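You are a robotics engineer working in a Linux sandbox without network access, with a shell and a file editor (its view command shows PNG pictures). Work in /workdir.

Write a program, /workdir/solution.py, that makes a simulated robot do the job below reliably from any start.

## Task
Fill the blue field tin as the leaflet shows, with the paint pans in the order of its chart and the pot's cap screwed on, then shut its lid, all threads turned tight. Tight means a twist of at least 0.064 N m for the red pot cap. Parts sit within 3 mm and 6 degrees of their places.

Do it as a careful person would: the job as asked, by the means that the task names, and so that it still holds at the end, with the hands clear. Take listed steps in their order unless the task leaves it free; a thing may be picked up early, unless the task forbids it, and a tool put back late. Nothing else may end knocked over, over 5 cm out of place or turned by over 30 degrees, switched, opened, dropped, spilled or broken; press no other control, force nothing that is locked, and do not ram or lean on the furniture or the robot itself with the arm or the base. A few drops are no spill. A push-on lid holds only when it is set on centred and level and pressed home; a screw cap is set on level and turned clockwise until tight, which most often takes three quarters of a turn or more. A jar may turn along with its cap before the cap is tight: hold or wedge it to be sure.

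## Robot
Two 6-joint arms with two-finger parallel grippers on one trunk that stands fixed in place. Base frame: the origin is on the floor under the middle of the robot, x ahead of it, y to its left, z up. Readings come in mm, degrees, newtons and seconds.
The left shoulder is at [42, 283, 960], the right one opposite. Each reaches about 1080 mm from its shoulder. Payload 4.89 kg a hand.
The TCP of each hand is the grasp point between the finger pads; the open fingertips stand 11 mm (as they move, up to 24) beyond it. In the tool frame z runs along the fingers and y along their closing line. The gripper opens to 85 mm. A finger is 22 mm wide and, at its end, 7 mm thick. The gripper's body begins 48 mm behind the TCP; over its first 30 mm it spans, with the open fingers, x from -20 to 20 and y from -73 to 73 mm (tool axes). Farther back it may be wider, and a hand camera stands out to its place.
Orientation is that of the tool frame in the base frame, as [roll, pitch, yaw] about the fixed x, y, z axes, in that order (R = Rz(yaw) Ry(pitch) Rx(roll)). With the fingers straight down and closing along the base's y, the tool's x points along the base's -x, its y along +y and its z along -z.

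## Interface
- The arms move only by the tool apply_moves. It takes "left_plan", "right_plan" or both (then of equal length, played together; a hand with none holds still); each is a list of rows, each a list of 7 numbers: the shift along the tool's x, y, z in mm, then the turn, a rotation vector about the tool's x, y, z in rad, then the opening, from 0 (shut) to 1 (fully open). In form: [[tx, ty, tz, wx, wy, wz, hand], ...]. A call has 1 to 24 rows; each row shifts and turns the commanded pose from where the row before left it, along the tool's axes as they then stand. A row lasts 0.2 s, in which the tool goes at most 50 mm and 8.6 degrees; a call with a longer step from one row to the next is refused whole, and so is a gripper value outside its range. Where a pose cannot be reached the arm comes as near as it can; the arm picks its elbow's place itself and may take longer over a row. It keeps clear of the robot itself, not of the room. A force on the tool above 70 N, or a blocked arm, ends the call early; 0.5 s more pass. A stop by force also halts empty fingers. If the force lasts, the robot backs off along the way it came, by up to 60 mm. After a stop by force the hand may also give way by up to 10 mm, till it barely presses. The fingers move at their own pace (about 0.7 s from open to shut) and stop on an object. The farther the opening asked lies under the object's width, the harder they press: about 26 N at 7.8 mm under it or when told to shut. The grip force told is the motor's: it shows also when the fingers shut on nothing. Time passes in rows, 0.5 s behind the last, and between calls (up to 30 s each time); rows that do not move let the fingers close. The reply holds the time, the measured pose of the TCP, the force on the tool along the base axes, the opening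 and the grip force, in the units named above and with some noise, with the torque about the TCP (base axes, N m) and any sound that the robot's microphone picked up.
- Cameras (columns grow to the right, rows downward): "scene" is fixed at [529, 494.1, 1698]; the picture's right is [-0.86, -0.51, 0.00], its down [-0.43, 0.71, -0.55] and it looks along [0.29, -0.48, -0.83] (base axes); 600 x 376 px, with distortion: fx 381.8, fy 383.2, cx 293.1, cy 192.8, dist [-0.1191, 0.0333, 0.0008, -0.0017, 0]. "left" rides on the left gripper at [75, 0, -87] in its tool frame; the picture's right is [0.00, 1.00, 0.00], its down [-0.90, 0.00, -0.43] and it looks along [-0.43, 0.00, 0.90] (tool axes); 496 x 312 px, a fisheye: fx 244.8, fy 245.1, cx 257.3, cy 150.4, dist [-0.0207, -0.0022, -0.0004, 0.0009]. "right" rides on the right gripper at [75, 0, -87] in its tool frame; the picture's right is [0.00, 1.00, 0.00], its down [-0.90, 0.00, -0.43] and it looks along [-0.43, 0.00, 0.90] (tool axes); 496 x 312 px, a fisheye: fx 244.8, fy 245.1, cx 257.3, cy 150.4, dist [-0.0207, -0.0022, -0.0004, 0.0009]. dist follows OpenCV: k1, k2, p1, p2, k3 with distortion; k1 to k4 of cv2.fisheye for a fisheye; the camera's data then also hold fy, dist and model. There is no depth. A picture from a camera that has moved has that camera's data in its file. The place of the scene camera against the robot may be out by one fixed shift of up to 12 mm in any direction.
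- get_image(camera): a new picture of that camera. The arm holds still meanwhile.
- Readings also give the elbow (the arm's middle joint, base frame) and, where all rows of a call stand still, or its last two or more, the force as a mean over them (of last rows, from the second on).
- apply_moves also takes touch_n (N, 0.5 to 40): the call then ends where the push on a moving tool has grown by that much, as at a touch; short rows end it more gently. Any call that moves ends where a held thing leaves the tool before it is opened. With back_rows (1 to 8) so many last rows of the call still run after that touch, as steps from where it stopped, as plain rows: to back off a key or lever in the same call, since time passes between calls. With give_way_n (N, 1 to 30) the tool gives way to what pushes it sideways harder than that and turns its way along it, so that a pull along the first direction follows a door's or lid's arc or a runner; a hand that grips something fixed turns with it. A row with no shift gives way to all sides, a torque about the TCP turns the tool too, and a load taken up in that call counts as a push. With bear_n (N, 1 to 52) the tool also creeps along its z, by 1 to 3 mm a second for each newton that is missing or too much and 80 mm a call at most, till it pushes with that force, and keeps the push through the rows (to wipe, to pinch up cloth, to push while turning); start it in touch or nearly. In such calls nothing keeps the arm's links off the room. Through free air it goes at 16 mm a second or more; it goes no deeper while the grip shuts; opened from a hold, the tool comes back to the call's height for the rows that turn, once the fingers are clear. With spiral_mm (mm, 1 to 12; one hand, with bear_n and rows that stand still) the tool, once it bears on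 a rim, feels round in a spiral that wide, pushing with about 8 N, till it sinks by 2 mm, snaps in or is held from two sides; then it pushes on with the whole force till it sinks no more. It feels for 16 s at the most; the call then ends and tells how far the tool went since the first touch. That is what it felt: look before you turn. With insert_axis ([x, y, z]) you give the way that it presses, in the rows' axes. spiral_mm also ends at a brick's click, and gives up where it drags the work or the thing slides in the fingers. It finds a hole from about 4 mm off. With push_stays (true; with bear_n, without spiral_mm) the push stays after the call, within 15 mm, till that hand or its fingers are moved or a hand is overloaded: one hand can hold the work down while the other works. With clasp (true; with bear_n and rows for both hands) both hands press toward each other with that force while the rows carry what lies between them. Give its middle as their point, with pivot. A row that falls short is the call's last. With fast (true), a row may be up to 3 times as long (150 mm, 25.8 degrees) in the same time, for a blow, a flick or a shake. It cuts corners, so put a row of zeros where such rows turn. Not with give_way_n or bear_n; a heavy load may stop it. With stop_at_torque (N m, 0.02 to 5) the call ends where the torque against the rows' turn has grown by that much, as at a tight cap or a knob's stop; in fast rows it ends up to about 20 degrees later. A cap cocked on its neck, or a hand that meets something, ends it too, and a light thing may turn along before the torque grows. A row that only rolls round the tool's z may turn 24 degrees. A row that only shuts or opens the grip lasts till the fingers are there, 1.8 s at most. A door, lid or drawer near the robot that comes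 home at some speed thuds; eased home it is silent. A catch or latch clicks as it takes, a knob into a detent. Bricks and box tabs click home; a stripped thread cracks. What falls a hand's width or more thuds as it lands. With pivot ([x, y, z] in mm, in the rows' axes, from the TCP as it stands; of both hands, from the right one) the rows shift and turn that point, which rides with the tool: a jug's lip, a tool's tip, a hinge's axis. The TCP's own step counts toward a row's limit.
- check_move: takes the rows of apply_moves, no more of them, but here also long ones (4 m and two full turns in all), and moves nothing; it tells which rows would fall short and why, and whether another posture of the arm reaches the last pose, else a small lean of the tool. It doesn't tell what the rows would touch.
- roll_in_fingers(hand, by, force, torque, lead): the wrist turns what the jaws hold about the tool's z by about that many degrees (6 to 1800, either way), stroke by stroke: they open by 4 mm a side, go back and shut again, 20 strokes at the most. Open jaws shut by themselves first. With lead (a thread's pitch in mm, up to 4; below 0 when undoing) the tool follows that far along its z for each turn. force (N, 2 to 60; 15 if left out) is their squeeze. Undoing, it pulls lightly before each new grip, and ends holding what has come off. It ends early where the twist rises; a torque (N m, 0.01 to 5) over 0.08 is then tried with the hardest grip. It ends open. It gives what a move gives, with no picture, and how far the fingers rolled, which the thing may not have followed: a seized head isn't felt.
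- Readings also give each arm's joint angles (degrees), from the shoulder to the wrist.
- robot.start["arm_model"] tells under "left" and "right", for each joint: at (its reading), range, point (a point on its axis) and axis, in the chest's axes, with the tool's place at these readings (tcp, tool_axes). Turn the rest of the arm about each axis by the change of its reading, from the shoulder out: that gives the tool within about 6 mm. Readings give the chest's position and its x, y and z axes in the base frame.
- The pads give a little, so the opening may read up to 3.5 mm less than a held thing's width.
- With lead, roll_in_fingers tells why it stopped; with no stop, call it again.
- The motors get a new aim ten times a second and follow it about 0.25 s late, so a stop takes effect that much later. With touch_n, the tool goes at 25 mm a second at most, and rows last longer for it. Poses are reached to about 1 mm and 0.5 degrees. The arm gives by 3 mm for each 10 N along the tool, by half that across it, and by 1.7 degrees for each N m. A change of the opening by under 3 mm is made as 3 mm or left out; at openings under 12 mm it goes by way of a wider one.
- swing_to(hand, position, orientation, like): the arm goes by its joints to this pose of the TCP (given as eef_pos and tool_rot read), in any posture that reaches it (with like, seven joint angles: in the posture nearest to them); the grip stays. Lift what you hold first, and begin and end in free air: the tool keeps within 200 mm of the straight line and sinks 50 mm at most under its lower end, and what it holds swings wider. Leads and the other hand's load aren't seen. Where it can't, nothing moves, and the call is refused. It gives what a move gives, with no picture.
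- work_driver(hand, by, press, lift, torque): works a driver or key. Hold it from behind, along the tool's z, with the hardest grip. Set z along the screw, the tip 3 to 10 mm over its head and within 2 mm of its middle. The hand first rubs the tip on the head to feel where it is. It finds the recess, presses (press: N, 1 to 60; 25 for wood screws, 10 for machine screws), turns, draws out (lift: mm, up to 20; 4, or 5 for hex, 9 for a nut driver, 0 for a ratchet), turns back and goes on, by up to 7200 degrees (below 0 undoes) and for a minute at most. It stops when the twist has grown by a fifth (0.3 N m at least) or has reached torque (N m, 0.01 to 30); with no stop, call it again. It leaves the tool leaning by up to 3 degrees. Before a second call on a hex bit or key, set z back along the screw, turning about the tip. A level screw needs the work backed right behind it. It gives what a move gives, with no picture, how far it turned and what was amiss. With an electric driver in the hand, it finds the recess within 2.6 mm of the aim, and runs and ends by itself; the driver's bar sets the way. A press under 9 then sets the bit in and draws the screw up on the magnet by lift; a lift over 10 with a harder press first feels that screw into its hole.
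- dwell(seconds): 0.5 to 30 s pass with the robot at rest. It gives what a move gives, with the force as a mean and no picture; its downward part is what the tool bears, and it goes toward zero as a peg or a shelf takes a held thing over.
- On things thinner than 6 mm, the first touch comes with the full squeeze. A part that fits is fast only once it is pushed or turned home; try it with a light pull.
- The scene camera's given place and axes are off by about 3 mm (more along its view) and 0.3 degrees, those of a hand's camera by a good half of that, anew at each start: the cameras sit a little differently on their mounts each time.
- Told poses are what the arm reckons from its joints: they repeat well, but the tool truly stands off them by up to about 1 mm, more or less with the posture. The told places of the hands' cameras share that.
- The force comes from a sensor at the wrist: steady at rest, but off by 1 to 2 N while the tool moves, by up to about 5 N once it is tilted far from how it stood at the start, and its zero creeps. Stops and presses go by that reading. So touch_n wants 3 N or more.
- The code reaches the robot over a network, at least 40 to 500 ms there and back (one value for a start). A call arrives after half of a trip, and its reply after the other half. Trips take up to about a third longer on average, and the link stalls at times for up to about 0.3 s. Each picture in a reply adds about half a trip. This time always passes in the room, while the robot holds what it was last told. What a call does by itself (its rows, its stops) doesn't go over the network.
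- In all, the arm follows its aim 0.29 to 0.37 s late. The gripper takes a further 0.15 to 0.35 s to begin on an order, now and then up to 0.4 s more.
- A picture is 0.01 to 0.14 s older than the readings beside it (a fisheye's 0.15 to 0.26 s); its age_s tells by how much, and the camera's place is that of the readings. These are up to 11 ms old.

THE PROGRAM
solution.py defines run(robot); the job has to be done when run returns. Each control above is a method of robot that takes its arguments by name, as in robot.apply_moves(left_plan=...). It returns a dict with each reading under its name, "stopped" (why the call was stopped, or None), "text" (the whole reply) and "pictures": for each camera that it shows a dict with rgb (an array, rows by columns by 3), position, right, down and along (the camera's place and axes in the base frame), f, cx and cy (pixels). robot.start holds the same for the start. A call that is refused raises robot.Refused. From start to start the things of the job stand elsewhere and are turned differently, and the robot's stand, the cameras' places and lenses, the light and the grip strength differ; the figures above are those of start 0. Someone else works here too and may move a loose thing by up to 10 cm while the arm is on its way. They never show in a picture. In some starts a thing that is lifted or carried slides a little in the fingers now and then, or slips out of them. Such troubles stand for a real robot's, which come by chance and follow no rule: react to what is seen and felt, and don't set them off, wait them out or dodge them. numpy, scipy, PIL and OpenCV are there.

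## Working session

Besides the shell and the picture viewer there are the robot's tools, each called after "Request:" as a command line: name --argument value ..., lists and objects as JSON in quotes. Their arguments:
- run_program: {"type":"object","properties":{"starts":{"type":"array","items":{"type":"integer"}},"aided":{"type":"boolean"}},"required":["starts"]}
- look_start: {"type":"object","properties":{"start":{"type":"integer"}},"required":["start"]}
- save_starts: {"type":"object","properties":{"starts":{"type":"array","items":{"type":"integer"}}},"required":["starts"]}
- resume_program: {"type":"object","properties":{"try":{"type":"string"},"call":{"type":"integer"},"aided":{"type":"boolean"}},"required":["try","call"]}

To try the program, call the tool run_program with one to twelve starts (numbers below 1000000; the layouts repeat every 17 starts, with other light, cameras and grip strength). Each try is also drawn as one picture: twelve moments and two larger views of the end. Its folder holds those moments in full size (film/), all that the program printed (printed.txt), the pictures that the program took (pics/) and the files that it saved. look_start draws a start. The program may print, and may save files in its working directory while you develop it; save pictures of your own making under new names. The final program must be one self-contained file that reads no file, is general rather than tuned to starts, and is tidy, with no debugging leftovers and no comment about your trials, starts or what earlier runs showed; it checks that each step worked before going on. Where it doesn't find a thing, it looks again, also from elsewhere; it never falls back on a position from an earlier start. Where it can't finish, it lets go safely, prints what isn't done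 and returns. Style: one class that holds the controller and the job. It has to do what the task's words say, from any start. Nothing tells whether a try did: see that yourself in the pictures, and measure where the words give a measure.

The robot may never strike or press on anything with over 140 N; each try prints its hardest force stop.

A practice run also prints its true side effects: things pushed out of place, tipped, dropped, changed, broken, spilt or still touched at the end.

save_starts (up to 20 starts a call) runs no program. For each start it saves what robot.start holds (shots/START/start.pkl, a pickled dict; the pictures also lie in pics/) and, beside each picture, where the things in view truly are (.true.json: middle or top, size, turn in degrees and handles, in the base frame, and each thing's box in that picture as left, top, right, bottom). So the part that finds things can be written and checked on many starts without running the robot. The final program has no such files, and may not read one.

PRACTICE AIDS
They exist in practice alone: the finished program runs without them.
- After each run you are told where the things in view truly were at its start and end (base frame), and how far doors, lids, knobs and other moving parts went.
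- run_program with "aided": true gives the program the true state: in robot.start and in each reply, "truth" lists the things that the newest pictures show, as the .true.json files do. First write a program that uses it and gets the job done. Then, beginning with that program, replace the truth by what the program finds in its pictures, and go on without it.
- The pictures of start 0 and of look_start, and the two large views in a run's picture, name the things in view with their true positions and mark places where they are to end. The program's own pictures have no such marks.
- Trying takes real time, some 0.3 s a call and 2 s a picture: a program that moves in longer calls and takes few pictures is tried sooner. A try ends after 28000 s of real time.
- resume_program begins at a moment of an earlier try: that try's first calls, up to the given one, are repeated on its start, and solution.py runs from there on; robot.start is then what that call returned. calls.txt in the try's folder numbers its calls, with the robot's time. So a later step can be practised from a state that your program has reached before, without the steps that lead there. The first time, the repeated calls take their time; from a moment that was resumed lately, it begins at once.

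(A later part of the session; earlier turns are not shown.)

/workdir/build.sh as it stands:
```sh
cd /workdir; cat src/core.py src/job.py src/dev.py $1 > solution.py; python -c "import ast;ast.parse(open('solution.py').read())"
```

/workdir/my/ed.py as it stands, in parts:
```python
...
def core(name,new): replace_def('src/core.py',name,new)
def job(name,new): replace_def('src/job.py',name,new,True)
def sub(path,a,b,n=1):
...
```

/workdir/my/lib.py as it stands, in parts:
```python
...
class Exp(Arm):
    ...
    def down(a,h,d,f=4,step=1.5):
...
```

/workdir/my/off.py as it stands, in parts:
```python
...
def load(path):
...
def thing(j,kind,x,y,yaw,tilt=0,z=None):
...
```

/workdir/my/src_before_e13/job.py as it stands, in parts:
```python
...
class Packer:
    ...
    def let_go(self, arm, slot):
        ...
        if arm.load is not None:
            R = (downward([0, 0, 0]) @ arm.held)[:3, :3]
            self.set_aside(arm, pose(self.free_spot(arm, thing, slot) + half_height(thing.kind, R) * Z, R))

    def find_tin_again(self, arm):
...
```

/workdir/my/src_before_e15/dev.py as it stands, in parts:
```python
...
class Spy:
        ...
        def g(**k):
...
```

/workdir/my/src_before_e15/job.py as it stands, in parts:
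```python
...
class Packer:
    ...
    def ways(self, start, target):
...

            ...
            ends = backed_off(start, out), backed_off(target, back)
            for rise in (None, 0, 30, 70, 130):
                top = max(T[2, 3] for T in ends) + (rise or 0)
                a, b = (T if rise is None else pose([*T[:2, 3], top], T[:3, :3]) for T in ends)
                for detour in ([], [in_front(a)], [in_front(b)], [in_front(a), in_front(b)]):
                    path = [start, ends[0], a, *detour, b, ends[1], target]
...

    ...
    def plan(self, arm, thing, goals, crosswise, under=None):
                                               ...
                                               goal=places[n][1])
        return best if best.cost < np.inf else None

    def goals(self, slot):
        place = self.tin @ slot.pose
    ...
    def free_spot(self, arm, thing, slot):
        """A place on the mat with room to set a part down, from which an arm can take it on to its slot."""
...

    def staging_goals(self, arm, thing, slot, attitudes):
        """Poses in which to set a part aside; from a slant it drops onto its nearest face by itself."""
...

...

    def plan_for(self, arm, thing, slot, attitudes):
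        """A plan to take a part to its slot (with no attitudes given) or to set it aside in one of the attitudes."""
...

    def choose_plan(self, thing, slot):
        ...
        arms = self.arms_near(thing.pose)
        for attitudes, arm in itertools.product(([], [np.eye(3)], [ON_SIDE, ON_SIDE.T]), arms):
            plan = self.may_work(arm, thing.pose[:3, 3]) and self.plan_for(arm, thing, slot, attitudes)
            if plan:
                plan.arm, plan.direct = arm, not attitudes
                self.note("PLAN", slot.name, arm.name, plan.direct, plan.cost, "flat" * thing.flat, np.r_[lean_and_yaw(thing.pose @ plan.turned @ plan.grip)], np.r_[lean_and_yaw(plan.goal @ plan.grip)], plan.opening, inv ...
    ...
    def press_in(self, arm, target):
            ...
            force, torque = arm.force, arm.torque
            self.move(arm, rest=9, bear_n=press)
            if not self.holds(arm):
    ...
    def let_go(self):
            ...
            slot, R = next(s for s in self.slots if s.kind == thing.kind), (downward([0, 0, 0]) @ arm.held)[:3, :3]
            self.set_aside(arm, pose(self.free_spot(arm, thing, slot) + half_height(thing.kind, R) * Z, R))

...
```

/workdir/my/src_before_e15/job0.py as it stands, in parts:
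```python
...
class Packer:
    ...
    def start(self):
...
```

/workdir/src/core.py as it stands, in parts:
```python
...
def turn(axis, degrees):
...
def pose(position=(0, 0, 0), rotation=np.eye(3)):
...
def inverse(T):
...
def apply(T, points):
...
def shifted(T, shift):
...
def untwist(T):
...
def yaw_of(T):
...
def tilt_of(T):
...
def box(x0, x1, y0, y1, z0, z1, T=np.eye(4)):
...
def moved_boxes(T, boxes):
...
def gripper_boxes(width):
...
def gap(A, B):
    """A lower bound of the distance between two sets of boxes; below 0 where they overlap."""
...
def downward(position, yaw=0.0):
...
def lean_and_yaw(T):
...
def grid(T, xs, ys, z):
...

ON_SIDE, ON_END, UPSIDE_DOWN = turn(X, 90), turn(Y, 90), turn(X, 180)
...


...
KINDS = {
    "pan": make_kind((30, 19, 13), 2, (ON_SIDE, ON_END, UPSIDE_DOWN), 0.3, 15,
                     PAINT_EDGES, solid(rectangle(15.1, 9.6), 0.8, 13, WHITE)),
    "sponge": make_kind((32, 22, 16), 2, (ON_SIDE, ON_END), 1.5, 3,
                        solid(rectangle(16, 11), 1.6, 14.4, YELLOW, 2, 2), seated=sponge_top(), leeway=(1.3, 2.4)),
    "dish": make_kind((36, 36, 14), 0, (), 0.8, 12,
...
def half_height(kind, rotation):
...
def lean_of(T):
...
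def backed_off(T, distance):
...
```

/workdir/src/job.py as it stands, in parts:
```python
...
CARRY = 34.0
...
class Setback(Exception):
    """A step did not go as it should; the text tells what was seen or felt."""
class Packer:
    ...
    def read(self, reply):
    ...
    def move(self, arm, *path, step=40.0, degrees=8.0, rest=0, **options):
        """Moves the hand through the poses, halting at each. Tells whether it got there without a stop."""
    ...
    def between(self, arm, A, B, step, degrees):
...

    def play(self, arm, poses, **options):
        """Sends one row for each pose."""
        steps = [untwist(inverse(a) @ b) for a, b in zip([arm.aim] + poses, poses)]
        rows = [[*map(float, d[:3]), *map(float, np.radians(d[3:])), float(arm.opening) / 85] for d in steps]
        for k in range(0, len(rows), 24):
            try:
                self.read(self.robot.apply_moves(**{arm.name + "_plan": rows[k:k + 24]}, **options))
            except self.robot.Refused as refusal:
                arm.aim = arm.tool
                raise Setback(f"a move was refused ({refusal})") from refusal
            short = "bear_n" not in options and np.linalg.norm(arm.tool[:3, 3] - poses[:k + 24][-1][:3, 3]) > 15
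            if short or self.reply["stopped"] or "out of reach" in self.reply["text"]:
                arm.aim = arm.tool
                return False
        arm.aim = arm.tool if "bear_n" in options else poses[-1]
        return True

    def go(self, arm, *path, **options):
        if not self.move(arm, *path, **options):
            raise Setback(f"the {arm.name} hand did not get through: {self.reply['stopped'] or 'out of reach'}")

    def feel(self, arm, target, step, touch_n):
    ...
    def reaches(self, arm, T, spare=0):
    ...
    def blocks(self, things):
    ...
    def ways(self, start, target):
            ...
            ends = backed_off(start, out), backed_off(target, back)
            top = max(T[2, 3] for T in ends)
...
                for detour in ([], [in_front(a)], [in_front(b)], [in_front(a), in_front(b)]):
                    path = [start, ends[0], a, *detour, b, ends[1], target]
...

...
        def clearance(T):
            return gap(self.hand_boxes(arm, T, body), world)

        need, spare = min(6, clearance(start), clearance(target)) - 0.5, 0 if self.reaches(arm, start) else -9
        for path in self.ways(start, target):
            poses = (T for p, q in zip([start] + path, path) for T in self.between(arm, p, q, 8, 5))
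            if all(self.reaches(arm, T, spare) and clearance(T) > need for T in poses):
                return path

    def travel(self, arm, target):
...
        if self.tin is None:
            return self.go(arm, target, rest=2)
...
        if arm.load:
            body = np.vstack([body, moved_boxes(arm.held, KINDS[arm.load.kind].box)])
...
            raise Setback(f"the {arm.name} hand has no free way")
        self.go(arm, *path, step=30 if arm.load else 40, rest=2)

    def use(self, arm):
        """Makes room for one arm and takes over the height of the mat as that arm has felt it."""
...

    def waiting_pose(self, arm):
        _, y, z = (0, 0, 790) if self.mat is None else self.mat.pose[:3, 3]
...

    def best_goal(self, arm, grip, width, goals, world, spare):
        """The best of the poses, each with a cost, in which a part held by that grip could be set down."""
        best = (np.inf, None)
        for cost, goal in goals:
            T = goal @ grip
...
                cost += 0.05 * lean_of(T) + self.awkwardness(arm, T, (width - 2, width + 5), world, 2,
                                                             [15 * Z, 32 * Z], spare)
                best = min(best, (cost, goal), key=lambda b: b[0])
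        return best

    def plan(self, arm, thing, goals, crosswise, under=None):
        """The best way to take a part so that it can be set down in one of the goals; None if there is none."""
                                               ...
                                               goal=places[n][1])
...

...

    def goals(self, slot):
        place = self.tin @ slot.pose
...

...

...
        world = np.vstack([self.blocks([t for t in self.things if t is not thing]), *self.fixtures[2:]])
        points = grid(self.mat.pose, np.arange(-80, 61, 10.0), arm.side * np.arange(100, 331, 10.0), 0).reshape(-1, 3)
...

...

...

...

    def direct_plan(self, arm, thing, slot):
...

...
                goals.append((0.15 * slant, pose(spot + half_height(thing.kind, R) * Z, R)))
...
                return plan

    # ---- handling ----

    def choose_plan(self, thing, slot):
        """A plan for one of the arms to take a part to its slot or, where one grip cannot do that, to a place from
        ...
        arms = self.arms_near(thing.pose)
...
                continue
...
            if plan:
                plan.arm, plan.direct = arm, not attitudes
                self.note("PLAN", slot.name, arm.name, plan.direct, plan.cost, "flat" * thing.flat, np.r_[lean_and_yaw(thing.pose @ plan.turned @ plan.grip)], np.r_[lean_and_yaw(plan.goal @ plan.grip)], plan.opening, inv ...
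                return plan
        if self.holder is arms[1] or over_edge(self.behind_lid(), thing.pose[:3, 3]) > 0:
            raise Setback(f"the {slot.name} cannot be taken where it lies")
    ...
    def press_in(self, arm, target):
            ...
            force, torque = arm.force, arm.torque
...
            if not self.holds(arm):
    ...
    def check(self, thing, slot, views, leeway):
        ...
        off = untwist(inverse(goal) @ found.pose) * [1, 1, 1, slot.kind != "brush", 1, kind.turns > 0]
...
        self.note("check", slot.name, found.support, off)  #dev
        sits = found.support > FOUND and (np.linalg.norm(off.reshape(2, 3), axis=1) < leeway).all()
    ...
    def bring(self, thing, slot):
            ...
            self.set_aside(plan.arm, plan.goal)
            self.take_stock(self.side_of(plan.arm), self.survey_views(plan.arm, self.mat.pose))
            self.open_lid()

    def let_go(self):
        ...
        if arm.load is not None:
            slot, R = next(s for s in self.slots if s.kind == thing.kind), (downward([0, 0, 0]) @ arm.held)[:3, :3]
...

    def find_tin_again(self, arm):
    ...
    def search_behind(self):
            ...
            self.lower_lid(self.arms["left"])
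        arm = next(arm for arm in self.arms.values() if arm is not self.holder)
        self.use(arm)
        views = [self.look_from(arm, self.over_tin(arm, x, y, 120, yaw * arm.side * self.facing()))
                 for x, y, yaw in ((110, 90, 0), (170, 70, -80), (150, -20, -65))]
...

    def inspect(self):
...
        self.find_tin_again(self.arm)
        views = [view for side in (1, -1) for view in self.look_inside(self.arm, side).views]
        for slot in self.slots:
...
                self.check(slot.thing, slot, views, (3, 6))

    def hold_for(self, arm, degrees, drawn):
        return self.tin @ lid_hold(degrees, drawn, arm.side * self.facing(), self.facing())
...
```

```bash
cd /workdir && cp -r src my/src_before_e15 && cat > my/e15.py <<'EOF'
import sys; sys.path.insert(0,'my')
from ed import *
sub('job','''            for rise in (None, 0, 30, 70, 130):
                top = max(T[2, 3] for T in ends) + (rise or 0)
                a, b = (T if rise is None else pose([*T[:2, 3], top], T[:3, :3]) for T in ends)
''','''            top = max(T[2, 3] for T in ends)
            for level in (None, top, top + 30, self.tin[2, 3] + 175, top + 70, top + 130):
                a, b = (T if level is None else pose([*T[:2, 3], level], T[:3, :3]) for T in ends)
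''')
job('travel','''
    def route(self, arm, start, target, body, world):
        """The first way between two poses that keeps the boxes of the hand clear; None if there is none."""
        def clearance(T):
            return gap(self.hand_boxes(arm, T, body), world)

        need, spare = min(6, clearance(start), clearance(target)) - 0.5, 0 if self.reaches(arm, start) else -9
        for path in self.ways(start, target):
            poses = (T for p, q in zip([start] + path, path) for T in self.between(arm, p, q, 8, 5))
            if all(self.reaches(arm, T, spare) and clearance(T) > need for T in poses):
                return path

    def travel(self, arm, target):
        """Goes to a pose by a way that keeps the hand and its load clear of everything known."""
        if self.tin is None:
            return self.go(arm, target, rest=2)
        body = gripper_boxes(max(arm.opening, arm.width))
        if arm.load:
            body = np.vstack([body, moved_boxes(arm.held, KINDS[arm.load.kind].box)])
        path = self.route(arm, arm.aim, target, body, self.obstacles(arm.load))
        if path is None:
            raise Setback(f"the {arm.name} hand has no free way")
        self.go(arm, *path, step=30 if arm.load else 40, rest=2)
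''')
job('best_goal','''
    def best_goal(self, arm, grip, width, goals, world, spare):
        """The best of the poses, each with a cost, in which a part held by that grip could be set down."""
        best = (np.inf, None)
        for cost, goal in goals:
            T = goal @ grip
            if cost + 0.15 * lean_of(T) < best[0] and not (self.in_tin(goal) and lean_of(T) > 40 - spare):
                cost += 0.05 * lean_of(T) + self.awkwardness(arm, T, (width - 2, width + 5), world, 2,
                                                             [15 * Z, 32 * Z], spare)
                best = min(best, (cost, goal), key=lambda b: b[0])
        return best
''')
sub('job','''        return best if best.cost < np.inf else None

''','''        return best if best.cost < np.inf and self.has_ways(arm, thing, best, world_at_goal) else None

    def has_ways(self, arm, thing, plan, world):
        """Whether the hand can get to a part, and on with it, as a plan has it."""
        at_part, body = thing.pose @ plan.turned @ plan.grip, gripper_boxes(plan.opening)
        loaded = np.vstack([gripper_boxes(plan.width), moved_boxes(inverse(plan.grip), KINDS[thing.kind].box)])
        return (self.route(arm, self.waiting_pose(arm), backed_off(at_part, 45), body, world) and self.route(
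            arm, shifted(at_part, CARRY * Z), shifted(plan.goal @ plan.grip, CARRY * Z), loaded, world))

''')
job('free_spot','''
    def takers(self, slot):
        return [arm for arm in self.arms.values() if self.serves(arm, apply(self.tin, slot.pose[:3, 3]))]

    def free_spots(self, arm, thing, slot):
        """Places on the mat with room to set a part down, first those from which an arm can take it to its slot."""
        world = np.vstack([self.blocks([t for t in self.things if t is not thing]), *self.fixtures[2:]])
        points = grid(self.mat.pose, np.arange(-80, 61, 10.0), arm.side * np.arange(100, 331, 10.0), 0).reshape(-1, 3)
        takers, chosen = self.takers(slot), []

        def rating(p):
            room = gap(box(-1, 1, -1, 1, 0, 99, pose(p))[None], world)
            return (room > 22, self.serves(arm, p), any(self.serves(a, p) for a in takers),
                    min(70, room) - 0.02 * np.linalg.norm(p - thing.pose[:3, 3]))

        for point in sorted(points, key=rating, reverse=True):
            if all(np.linalg.norm(point - other) > 35 for other in chosen):
                chosen.append(point)
        return chosen[:6]

    def goes_on(self, thing, slot, T):
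        """Whether an arm could take a part straight to its slot if it lay at the pose T."""
        lying, thing.pose = thing.pose, T
        possible = any(self.may_work(arm, T[:3, 3]) and self.direct_plan(arm, thing, slot) for arm in self.takers(slot))
        thing.pose = lying
        return possible
''')
job('staging_goals','''
    def direct_plan(self, arm, thing, slot):
        return None if self.holder else self.plan(arm, thing, self.goals(slot), False, self.under(slot))

    def staging_plan(self, arm, thing, slot, attitudes):
        """A plan to set a part aside in one of the attitudes; from a slant it drops onto its nearest face by itself."""
        period, last_step = 360 // (KINDS[thing.kind].turns or 12), attitudes is UPRIGHT and not self.holder
        slants = [(0, X), *itertools.product((15, 30), (X, -X, Y, -Y))]
        for spot in self.free_spots(arm, thing, slot):
            above, goals = spot + KINDS[thing.kind].size[2] / 2 * Z, []
            yaws = [yaw for yaw in range(0, period, 30)
                    if not (last_step and self.takers(slot)) or self.goes_on(thing, slot, pose(above, turn(Z, yaw)))]
            for (slant, axis), yaw, more, attitude in itertools.product(slants, yaws, range(0, 360, period), attitudes):
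                R = turn(Z, yaw + more) @ turn(axis, slant) @ attitude
                goals.append((0.15 * slant, pose(spot + half_height(thing.kind, R) * Z, R)))
            plan = goals and self.plan(arm, thing, goals, True)
            if plan or len(yaws) == period // 30:
                return plan
''')
s=open('src/job.py').read()
i=s.index('    def plan_for('); j=s.index('    def choose_plan(')
open('src/job.py','w').write(s[:i]+s[j:])
sub('job','''        for attitudes, arm in itertools.product(([], [np.eye(3)], [ON_SIDE, ON_SIDE.T]), arms):
            plan = self.may_work(arm, thing.pose[:3, 3]) and self.plan_for(arm, thing, slot, attitudes)
            if plan:
''','''        for attitudes, arm in itertools.product(([], UPRIGHT, TOPPLED), arms):
            if not self.may_work(arm, thing.pose[:3, 3]):
                continue
            plan = self.staging_plan(arm, thing, slot, attitudes) if attitudes else self.direct_plan(arm, thing, slot)
            if plan:
''')
sub('job','self.free_spot(arm, thing, slot) + half_height','self.free_spots(arm, thing, slot)[0] + half_height')
sub('core','''ON_SIDE, ON_END, UPSIDE_DOWN = turn(X, 90), turn(Y, 90), turn(X, 180)
''','''ON_SIDE, ON_END, UPSIDE_DOWN = turn(X, 90), turn(Y, 90), turn(X, 180)
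UPRIGHT, TOPPLED = [np.eye(3)], [ON_SIDE, ON_SIDE.T]
''')
sub('job','''        self.note("check", slot.name''','''        edge_lifted = off[2] + np.radians(np.abs(off[3:5])) @ kind.size[1::-1] / 2 > 1
        off[3:5] *= edge_lifted
        self.note("check", slot.name''')
job('inspect','''
    def inspect(self):
        """Checks once more all that is in the tin; the pot is judged by its cap, which hides it."""
        self.find_tin_again(self.arm)
        views = [view for side in (1, -1) for view in self.look_inside(self.arm, side).views]
        for slot in self.slots:
            if slot.thing is not None and slot.kind != "pot":
                self.check(slot.thing, slot, views, (3, 6))
''')
sub('job','self.move(arm, rest=9, bear_n=press)','self.move(arm, rest=9, bear_n=press, insert_axis=[*map(float, -aim[2, :3])])')
EOF
python my/e15.py && sh build.sh && cat > my/o3.py <<'EOF'
import sys; sys.path.insert(0,'my')
from off import *
def state(path):
    j=Packer.__new__(Packer); vars(j).update(pickle.load(open(path,'rb'))); j.note=lambda *a:None; return j
def chain(j,slot):
    t=j.part_for(slot)
    for k in range(4):
        t0=time.time()
        try: p=j.choose_plan(t,slot)
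        except Setback as e: print(slot.name,'FAIL',e,'%.0fs'%(time.time()-t0)); return
        print(slot.name,t.pose[:3,3].round(),p.arm.name,p.direct,'cost %.1f'%p.cost,'lean %.0f %.0f'%(lean_of(t.pose@p.turned@p.grip),lean_of(p.goal@p.grip)),p.goal[:3,3].round(),round(yaw_of(p.goal)),'%.1fs'%(time.time()-t0))
        if p.direct: slot.thing=t; t.pose=p.goal; return
        R=turn(Z,yaw_of(p.goal)); t.pose=pose([*p.goal[:2,3],j.mat.pose[2,3]+half_height(t.kind,R)],R); t.flat=True
if __name__=='__main__':
    j=state('runs/027_start62/state/250.pkl')
    for s in j.slots[6:]: chain(j,s)
    j=state('runs/027_start63/state/297.pkl')
    for s in j.slots[10:12]: chain(j,s)
EOF
python my/o3.py
```

```text
paint pan 7 [735. 383. 757.] left False cost 20.8 lean 0 60 [756. 146. 770.] -30 26.3s
paint pan 7 [756. 146. 765.] right False cost 13.0 lean 20 5 [ 885. -205.  768.] 0 32.7s
paint pan 7 [ 885. -205.  765.] right True cost 3.9 lean 0 0 [891. -82. 769.] -1 0.2s
paint pan 8 [ 820. -344.  765.] right True cost 0.7 lean 0 0 [891. -60. 769.] -1 0.1s
paint pan 9 [767. 311. 765.] left True cost 12.5 lean 30 30 [892. -37. 769.] -1 0.3s
paint pan 10 [ 792. -161.  765.] right True cost 9.7 lean 20 20 [892. -14. 769.] 179 0.5s
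paint pan 11 [ 721. -395.  757.] right True cost 13.2 lean 20 20 [892.   8. 769.] -1 0.3s
paint pan 12 [762. 200. 765.] left True cost 11.2 lean 10 10 [892.  31. 769.] -1 0.3s
sponge [883. 392. 759.] left False cost 2.4 lean 0 0 [746. 166. 766.] -90 29.5s
sponge [746. 166. 766.] right True cost 23.8 lean 30 30 [ 894. -112.  770.] -1 1.0s
dish [823. 346. 766.] left True cost 3.5 lean 0 0 [895.  74. 769.] -1 0.5s
pot [ 779. -289.  770.] right True cost 6.5 lean 10 10 [837.  74. 774.] -1 0.6s
cap [ 896. -379.  762.] right True cost 4.4 lean 20 10 [837.  74. 789.] 179 0.9s
brush [904. 235. 770.] left True cost 7.7 lean 9 10 [865. -25. 778.] -91 0.5s
paint pan 11 [897. -79. 764.] right False cost 3.0 lean 0 0 [887. -96. 764.] 30 6.9s
paint pan 11 [887. -96. 764.] right True cost 0.8 lean 0 0 [762.  72. 768.] 0 0.1s
paint pan 12 [813. 262. 765.] left True cost 3.8 lean 0 0 [762.  49. 768.] 0 0.2s
```

```bash
cd /workdir && cat > my/e16.py <<'EOF'
import sys; sys.path.insert(0,'my')
from ed import *
job('goes_on','''
    def onward_cost(self, thing, slot, T):
        """The cost of taking a part straight to its slot if it lay at the pose T."""
        lying, thing.pose = thing.pose, T
        plans = [self.may_work(arm, T[:3, 3]) and self.direct_plan(arm, thing, slot) for arm in self.takers(slot)]
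        thing.pose = lying
        return min((plan.cost if plan else np.inf for plan in plans), default=0)
''')
job('staging_plan','''
    def staging_plan(self, arm, thing, slot, attitudes):
        """A plan to set a part aside in one of the attitudes; from a slant it drops onto its nearest face by itself."""
        kind, plans = KINDS[thing.kind], []
        period, slants = 360 // (kind.turns or 12), [(0, X), *itertools.product((15, 30), (X, -X, Y, -Y))]
        for spot in self.free_spots(arm, thing, slot):
            goals, hard = [], False
            for yaw in range(0, period, 30):
                upright = pose(spot + kind.size[2] / 2 * Z, turn(Z, yaw))
                onward = self.onward_cost(thing, slot, upright) if attitudes is UPRIGHT and not self.holder else 0
                hard |= onward > 8
                for (slant, axis), more, attitude in itertools.product(slants, range(0, 360, period), attitudes):
                    R = turn(Z, yaw + more) @ turn(axis, slant) @ attitude
                    goals += [(onward + 0.15 * slant, pose(spot + half_height(thing.kind, R) * Z, R))] * (onward < 99)
            plan = goals and self.plan(arm, thing, sorted(goals, key=lambda g: g[0]), True)
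            plans += [plan] if plan else []
            if not hard or plan and plan.cost < 15:
                break
        return min(plans, key=lambda plan: plan.cost, default=None)
''')
sub('job','''        if self.holder is arms[1] or''','''        if self.holder is arms[1] or''')
EOF
python my/e16.py && sed -i 's/onward < 99/bool(onward < 99)/' src/job.py && sh build.sh && python -m cProfile -s cumtime my/o3.py | head -50 | cut -c1-160
```

```text
paint pan 7 [735. 383. 757.] left False cost 20.8 lean 0 60 [756. 146. 770.] -30 39.4s
paint pan 7 [756. 146. 765.] right False cost 16.9 lean 20 5 [ 885. -205.  768.] -60 44.2s
paint pan 7 [ 885. -205.  765.] right True cost 3.6 lean 0 0 [891. -82. 769.] -1 0.2s
paint pan 8 [ 820. -344.  765.] right True cost 0.7 lean 0 0 [891. -60. 769.] -1 0.1s
paint pan 9 [767. 311. 765.] left True cost 12.5 lean 30 30 [892. -37. 769.] -1 0.4s
paint pan 10 [ 792. -161.  765.] right True cost 9.7 lean 20 20 [892. -14. 769.] 179 0.7s
paint pan 11 [ 721. -395.  757.] right True cost 13.2 lean 20 20 [892.   8. 769.] -1 0.4s
paint pan 12 [762. 200. 765.] left True cost 11.2 lean 10 10 [892.  31. 769.] -1 0.4s
sponge [883. 392. 759.] left False cost 7.6 lean 0 0 [746. 166. 766.] -120 44.7s
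sponge [746. 166. 766.] right True cost 5.1 lean 10 10 [ 894. -112.  770.] -1 1.4s
dish [823. 346. 766.] left True cost 3.5 lean 0 0 [895.  74. 769.] -1 0.6s
pot [ 779. -289.  770.] right True cost 6.5 lean 10 10 [837.  74. 774.] -1 0.7s
cap [ 896. -379.  762.] right True cost 4.4 lean 20 10 [837.  74. 789.] 179 1.1s
brush [904. 235. 770.] left True cost 7.7 lean 9 10 [865. -25. 778.] -91 0.6s
paint pan 11 [897. -79. 764.] right False cost 3.8 lean 0 0 [887. -96. 764.] 30 10.0s
paint pan 11 [887. -96. 764.] right True cost 0.8 lean 0 0 [762.  72. 768.] 0 0.1s
paint pan 12 [813. 262. 765.] left True cost 3.8 lean 0 0 [762.  49. 768.] 0 0.3s
         175327033 function calls (175130374 primitive calls) in 146.029 seconds

   Ordered by: cumulative time

   ncalls  tottime  percall  cumtime  percall filename:lineno(function)
    528/1    0.004    0.000  146.029  146.029 {built-in method builtins.exec}
        1    0.000    0.000  146.029  146.029 o3.py:1(<module>)
       13    0.001    0.000  145.516   11.194 o3.py:5(chain)
       17    0.001    0.000  145.506    8.559 solution.py:1262(choose_plan)
       96    0.694    0.007  143.921    1.499 solution.py:1171(plan)
        6    0.010    0.002  135.832   22.639 solution.py:1241(staging_plan)
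   137393    0.313    0.000   95.585    0.001 solution.py:1149(awkwardness)
    21577    0.917    0.000   85.458    0.004 solution.py:1160(best_goal)
       92    0.007    0.000   82.464    0.896 solution.py:1238(direct_plan)
       90    0.001    0.000   72.850    0.809 solution.py:1231(onward_cost)
    64999    0.061    0.000   62.574    0.001 {built-in method builtins.all}
579321/462722    0.196    0.000   50.263    0.000 {built-in method builtins.min}
   152726    0.169    0.000   50.064    0.000 solution.py:1155(<genexpr>)
   185046    5.319    0.000   47.464    0.000 solution.py:254(gap)
   400002    6.975    0.000   45.680    0.000 solution.py:831(wrist)
       34    0.001    0.000   39.113    1.150 solution.py:1195(has_ways)
       65    0.007    0.000   39.090    0.601 solution.py:878(route)
    67661    0.076    0.000   38.779    0.001 solution.py:886(<genexpr>)
  1025885   10.612    0.000   35.193    0.000 numeric.py:1556(cross)
   925230    0.294    0.000   34.038    0.000 einsumfunc.py:1057(einsum)
   925230   33.744    0.000   33.744    0.000 {built-in method numpy._core._multiarray_umath.c_einsum}
   213148    0.782    0.000   33.239    0.000 solution.py:843(reaches)
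   182886    0.449    0.000   27.805    0.000 solution.py:849(hand_boxes)
    66287    0.062    0.000   25.901    0.000 solution.py:880(clearance)
  1199936    5.590    0.000   23.964    0.000 solution.py:192(box)
   196941    0.143    0.000   22.456    0.000 solution.py:1152(<genexpr>)
  3077655    5.948    0.000   22.339    0.000 numeric.py:1482(moveaxis)
    72322    0.665    0.000   20.847    0.000 solution.py:208(gripper_boxes)
```

```bash
cd /workdir && cat > my/o4.py <<'EOF'
import sys; sys.path.insert(0,'my')
from o3 import *
j=state('runs/027_start62/state/250.pkl'); slot=j.slots[6]; t=j.part_for(slot); L,R=j.arms.values()
hw=j.has_ways; info=[]
def has(arm,thing,plan,world):
    at_part, body = thing.pose @ plan.turned @ plan.grip, gripper_boxes(plan.opening)
    loaded = np.vstack([gripper_boxes(plan.width), moved_boxes(inverse(plan.grip), KINDS[thing.kind].box)])
    a=j.route(arm, j.waiting_pose(arm), backed_off(at_part, 45), body, world); b=j.route(arm, shifted(at_part, CARRY * Z), shifted(plan.goal @ plan.grip, CARRY * Z), loaded, world)
    info.append('(%.0f yaw %.0f>%.0f l%.0f %s %s)'%(plan.cost,lean_and_yaw(at_part)[1],lean_and_yaw(plan.goal@plan.grip)[1],lean_of(at_part),a and len(a),b and len(b))); return True
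j.has_ways=has
for spot in j.free_spots(L,t,slot):
    info.clear()
    for yaw in range(0,180,30):
        n=len(info); j.onward_cost(t,slot,pose(spot+6.5*Z,turn(Z,yaw)))
        if len(info)==n: info.append('-')
    print(spot.round(),*info)
EOF
python my/o4.py
```

```text
[756. 146. 758.] - - - - - -
[827. 256. 758.] - - - - - -
[827. 216. 758.] - - - - - -
[836. 175. 758.] - - - - - -
[847. 285. 758.] - - - - - -
[857. 235. 758.] - - - - - -
```

```bash
cd /workdir && cat > my/e17.py <<'EOF'
import sys; sys.path.insert(0,'my')
from ed import *
s=open('src/job.py').read()
i=s.index('    def takers('); j=s.index('    # ---- handling ----')
new='''    def direct_plan(self, arm, thing, slot):
        return None if self.holder else self.plan(arm, thing, self.goals(slot), False, self.under(slot))

    def free_spots(self, arm, taker, thing):
        """Places on the mat with room for one arm to set a part down and for the same or the other to take it."""
        world = np.vstack([self.blocks([t for t in self.things if t is not thing]), *self.fixtures[2:]])
        ys = np.outer(sorted({arm.side, taker.side}), np.arange(100, 331, 10.0)).ravel()
        chosen = []

        def rating(p):
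            room = gap(box(-1, 1, -1, 1, 0, 99, pose(p))[None], world)
            return (room > 22, self.serves(arm, p) + self.serves(taker, p),
                    min(70, room) - 0.02 * np.linalg.norm(p - thing.pose[:3, 3]))

        points = grid(self.mat.pose, np.arange(-90, 61, 10.0), ys, 0).reshape(-1, 3)
        for point in sorted(points, key=rating, reverse=True):
            if all(np.linalg.norm(point - other) > 35 for other in chosen):
                chosen.append(point)
        return chosen[:4]

    def onward_cost(self, arm, thing, slot, T):
        """The cost of taking a part straight to its slot if it lay at the pose T."""
        lying, thing.pose = thing.pose, T
        plan = self.may_work(arm, T[:3, 3]) and self.direct_plan(arm, thing, slot)
        thing.pose = lying
        return plan.cost if plan else np.inf

    def staging_goals(self, taker, thing, slot, spot, attitudes):
        """Poses, each with a cost, in which to set a part down; from a slant it drops onto its nearest face."""
        kind, goals = KINDS[thing.kind], []
        period, slants = 360 // (kind.turns or 12), [(0, X), *itertools.product((15, 30), (X, -X, Y, -Y))]
        for yaw in range(0, period, 30):
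            onward = 0
            if attitudes is UPRIGHT and not self.holder:
                onward = self.onward_cost(taker, thing, slot, pose(spot + kind.size[2] / 2 * Z, turn(Z, yaw)))
                onward = onward if thing.flat and tilt_of(thing.pose) < 45 else min(onward, 40)
            for (slant, axis), more, attitude in itertools.product(slants, range(0, 360, period), attitudes):
                R = turn(Z, yaw + more) @ turn(axis, slant) @ attitude
                goals.append((onward + 0.15 * slant, pose(spot + half_height(thing.kind, R) * Z, R)))
        return sorted((goal for goal in goals if goal[0] < np.inf), key=lambda goal: goal[0])

    def staging_plan(self, arm, thing, slot, attitudes):
        """A plan to set a part aside in one of the attitudes, for the other arm if the slot is far for this one."""
        takers, plans = [arm], []
        if not (self.holder or self.serves(arm, apply(self.tin, slot.pose[:3, 3]))):
            takers.append(self.other(arm))
        for taker in takers:
            for spot in self.free_spots(arm, taker, thing):
                goals = self.staging_goals(taker, thing, slot, spot, attitudes)
                plan = goals and self.plan(arm, thing, goals, True)
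                if plan and plan.cost < 20:
                    return plan
                plans += [plan] if plan else []
        return min(plans, key=lambda plan: plan.cost, default=None)

'''
open('src/job.py','w').write(s[:i]+new+s[j:])
sub('job','''itertools.product(([], UPRIGHT, TOPPLED), arms):
            if not self.may_work(arm, thing.pose[:3, 3]):
''','''itertools.product(([], UPRIGHT, TOPPLED), arms):
            if not self.may_work(arm, thing.pose[:3, 3]) or attitudes is TOPPLED and tilt_of(thing.pose) < 45:
''')
sub('job','''            slot, R = next(s for s in self.slots if s.kind == thing.kind), (downward([0, 0, 0]) @ arm.held)[:3, :3]
            self.set_aside(arm, pose(self.free_spots(arm, thing, slot)[0] + half_height(thing.kind, R) * Z, R))
''','''            R = (downward([0, 0, 0]) @ arm.held)[:3, :3]
            self.set_aside(arm, pose(self.free_spots(arm, arm, thing)[0] + half_height(thing.kind, R) * Z, R))
''')
sub('job','''            self.take_stock(self.side_of(plan.arm), self.survey_views(plan.arm, self.mat.pose))
''','''            self.use(self.arms_near(plan.goal)[0])
            self.take_stock(self.side_of(self.arm), self.survey_views(self.arm, self.mat.pose))
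''')
sub('job','''    def waiting_pose(self, arm):''','''    def other(self, arm):
        return self.arms["right" if arm.name == "left" else "left"]

    def waiting_pose(self, arm):''')
sub('job','''        arm = next(arm for arm in self.arms.values() if arm is not self.holder)
        self.use(arm)
''','''        arm = self.other(self.holder)
        self.use(arm)
''')
EOF
python my/e17.py && sh build.sh && python my/o3.py
```

```text
paint pan 7 [735. 383. 757.] left False cost 19.7 lean 10 10 [ 735. -174.  765.] 30 23.4s
paint pan 7 [ 735. -174.  765.] right True cost 11.8 lean 10 10 [891. -82. 769.] -1 0.5s
paint pan 8 [ 820. -344.  765.] right True cost 0.7 lean 0 0 [891. -60. 769.] -1 0.1s
paint pan 9 [767. 311. 765.] left True cost 12.5 lean 30 30 [892. -37. 769.] -1 0.3s
paint pan 10 [ 792. -161.  765.] right True cost 9.7 lean 20 20 [892. -14. 769.] 179 0.5s
paint pan 11 [ 721. -395.  757.] right True cost 13.2 lean 20 20 [892.   8. 769.] -1 0.3s
paint pan 12 [762. 200. 765.] left True cost 11.2 lean 10 10 [892.  31. 769.] -1 0.3s
sponge [883. 392. 759.] left False cost 13.3 lean 0 0 [736. 176. 766.] -90 42.4s
sponge [736. 176. 766.] right True cost 11.4 lean 30 30 [ 894. -112.  770.] -1 0.9s
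dish [823. 346. 766.] left True cost 3.5 lean 0 0 [895.  74. 769.] -1 0.4s
pot [ 779. -289.  770.] right True cost 6.5 lean 10 10 [837.  74. 774.] -1 0.5s
cap [ 896. -379.  762.] right True cost 4.4 lean 20 10 [837.  74. 789.] 179 0.8s
brush [904. 235. 770.] left True cost 7.7 lean 9 10 [865. -25. 778.] -91 0.4s
paint pan 11 [897. -79. 764.] right False cost 3.8 lean 0 0 [887. -96. 764.] 30 3.9s
paint pan 11 [887. -96. 764.] right True cost 0.8 lean 0 0 [762.  72. 768.] 0 0.1s
paint pan 12 [813. 262. 765.] left True cost 3.8 lean 0 0 [762.  49. 768.] 0 0.2s
```

```bash
cd /workdir && cat > solution.py <<'EOF'
import numpy as np
def run(robot):
    a = np.array(robot.start["left_eef_pos"])
    try:
        r = robot.apply_moves(left_plan=[[0,0,0,0,0,0,1]]*6, bear_n=5, insert_axis=[0.5,0,0.866])
        print(np.array(r["left_eef_pos"])-a, r["stopped"], r["text"][-400:])
    except robot.Refused as e:
        print("refused", e)
EOF
```

```text
(no output)
```

Request:
run_program --starts '[0]' --aided true

```text
start 0: the program ran to its end; ended at 2 s after 1 calls; force stops 0; side effects: none; picture: runs/028_start0/film.png
truly, at the start (base frame, mm): blue field tin middle [788.0, -55.0, 769.0], turned -90.0 degrees; yellow paint pan middle [912.0, -415.0, 764.0], turned 11.0 degrees; orange paint pan middle [821.0, 325.0, 760.0], turned -84.0 degrees; red paint pan middle [800.0, -326.0, 764.0], turned -73.0 degrees; pink paint pan middle [795.0, 171.0, 764.0], turned 178.0 degrees; purple paint pan middle [735.0, 148.0, 764.0], turned 93.0 degrees; blue paint pan middle [719.0, -343.0, 764.0], turned -8.0 degrees; teal paint pan middle [810.0, 114.0, 764.0], turned -93.0 degrees; green paint pan middle [897.0, -325.0, 764.0], turned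 116.0 degrees; beige paint pan middle [863.0, 151.0, 764.0], turned 159.0 degrees; brown paint pan middle [771.0, -439.0, 759.0], turned -98.0 degrees; grey paint pan middle [801.0, -382.0, 764.0], turned 113.0 degrees; black paint pan middle [775.0, 242.0, 764.0], turned -173.0 degrees; small wiping sponge middle [732.0, 328.0, 763.0], turned 30.0 degrees; little mixing dish middle [905.0, 334.0, 757.0], turned 95.0 degrees; square water pot middle [907.0, -246.0, 770.0], turned -78.0 degrees
truly, at the end (base frame, mm): blue field tin middle [788.0, -55.0, 769.0], turned -90.0 degrees; yellow paint pan middle [912.0, -415.0, 764.0], turned 11.0 degrees; orange paint pan middle [821.0, 325.0, 760.0], turned -84.0 degrees; red paint pan middle [800.0, -326.0, 764.0], turned -73.0 degrees; pink paint pan middle [795.0, 171.0, 764.0], turned 178.0 degrees; purple paint pan middle [735.0, 148.0, 764.0], turned 93.0 degrees; blue paint pan middle [719.0, -343.0, 764.0], turned -8.0 degrees; teal paint pan middle [810.0, 114.0, 764.0], turned -93.0 degrees; green paint pan middle [897.0, -325.0, 764.0], turned 116.0 degrees; beige paint pan middle [863.0, 151.0, 764.0], turned 159.0 degrees; brown paint pan middle [771.0, -439.0, 759.0], turned -98.0 degrees; grey paint pan middle [801.0, -382.0, 764.0], turned 113.0 degrees; black paint pan middle [775.0, 242.0, 764.0], turned -173.0 degrees; small wiping sponge middle [732.0, 328.0, 763.0], turned 30.0 degrees; little mixing dish middle [905.0, 334.0, 757.0], turned 95.0 degrees; square water pot middle [907.0, -246.0, 770.0], turned -78.0 degrees
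[-5.4  0.5 -9.5] None .2, 0.1, 0.0]
right_mean force: [-0.19, 0.09, 0.11]
right_ft_torque: [-0.01, -0.03, 0.01]
right_grip_width: 85.2
right_grasp_force: 0.1
right_joint angles: [-48.5, -14.8, 0.0, 123.5, 108.8, 90.0, -48.5]
right_elbow: [-7.0, -334.1, 1370.9]
left joints allow a turn about the tool's z of: [180.0, -160.0]
chest position: [0.0, 0.1, 959.9]
chest axes: [[1.0, 0.0, 0.0], [0.0, 1.0, 0.0], [0.0, 0.0, 1.0]]
```

```bash
cd /workdir && python - <<'EOF'
import sys; sys.path.insert(0,'my')
from ed import *
sub('job','self.move(arm, rest=9, bear_n=press, insert_axis=[*map(float, -aim[2, :3])])','self.move(arm, rest=9, bear_n=press)')
job('play','''
    def play(self, arm, poses, **options):
        """Sends one row for each pose; a push (bear_n) goes straight down. Tells whether nothing stopped the hand."""
        steps = [untwist(inverse(a) @ b) for a, b in zip([arm.aim] + poses, poses)]
        rows = [[*map(float, d[:3]), *map(float, np.radians(d[3:])), float(arm.opening) / 85] for d in steps]
        pushes = "bear_n" in options
        if pushes:
            options["insert_axis"] = (-arm.aim[2, :3]).tolist()
        for k in range(0, len(rows), 24):
            try:
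                self.read(self.robot.apply_moves(**{arm.name + "_plan": rows[k:k + 24]}, **options))
            except self.robot.Refused as refusal:
                arm.aim = arm.tool
                raise Setback(f"a move was refused ({refusal})") from refusal
            short = not pushes and np.linalg.norm(arm.tool[:3, 3] - poses[:k + 24][-1][:3, 3]) > 15
            if short or self.reply["stopped"] or "out of reach" in self.reply["text"]:
                arm.aim = arm.tool
                return False
        arm.aim = arm.tool if pushes else poses[-1]
        return True
''')
EOF
cat > final.sh <<'EOF'
cd /workdir; cat src/head.py src/core.py src/job.py | grep -v '#dev$' > ${1:-solution.py}; python -c "import ast;ast.parse(open('${1:-solution.py}').read())"
EOF
cat > src/head.py <<'EOF'
"""Fills the watercolour field tin as its leaflet shows, screws the pot's cap on and shuts the lid.

Things are measured by fitting edge models to the pictures of the hand cameras. Lengths are in mm, angles in degrees,
and poses are 4 x 4 matrices in the base frame. The tin's frame lies under its middle, with x toward the hinge.
"""
EOF
sh final.sh my/final.py; awk 'length>120{print FILENAME": "FNR": "length}' my/final.py; python -m pyflakes my/final.py 2>&1 | head; python - <<'EOF'
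import ast,re
s=open('/workdir/my/final.py').read(); t=ast.parse(s)
names=[n.name for n in ast.walk(t) if isinstance(n,ast.FunctionDef)]+[x.id for n in t.body if isinstance(n,ast.Assign) for tt in n.targets for x in ast.walk(tt) if isinstance(x,ast.Name)]
print([n for n in names if len(re.findall(r'\b'+n+r'\b',s))<2]); print(len(s.split('\n')))
for f in ast.walk(t):
    if isinstance(f,ast.FunctionDef):
        st={x.id for x in ast.walk(f) if isinstance(x,ast.Name) and isinstance(x.ctx,ast.Store)}|{a.arg for a in f.args.args}
        ld={x.id for x in ast.walk(f) if isinstance(x,ast.Name) and isinstance(x.ctx,ast.Load)}
        if st-ld-{'_','self'}: print(f.name,st-ld-{'_','self'})
EOF
sh build.sh
```

```text
my/final.py: 565: 122
my/final.py: 794: 121
my/final.py: 976: 121
my/final.py: 1076: 121
python3.13: No module named pyflakes
['__init__']
1678
find_tin {'count'}
```

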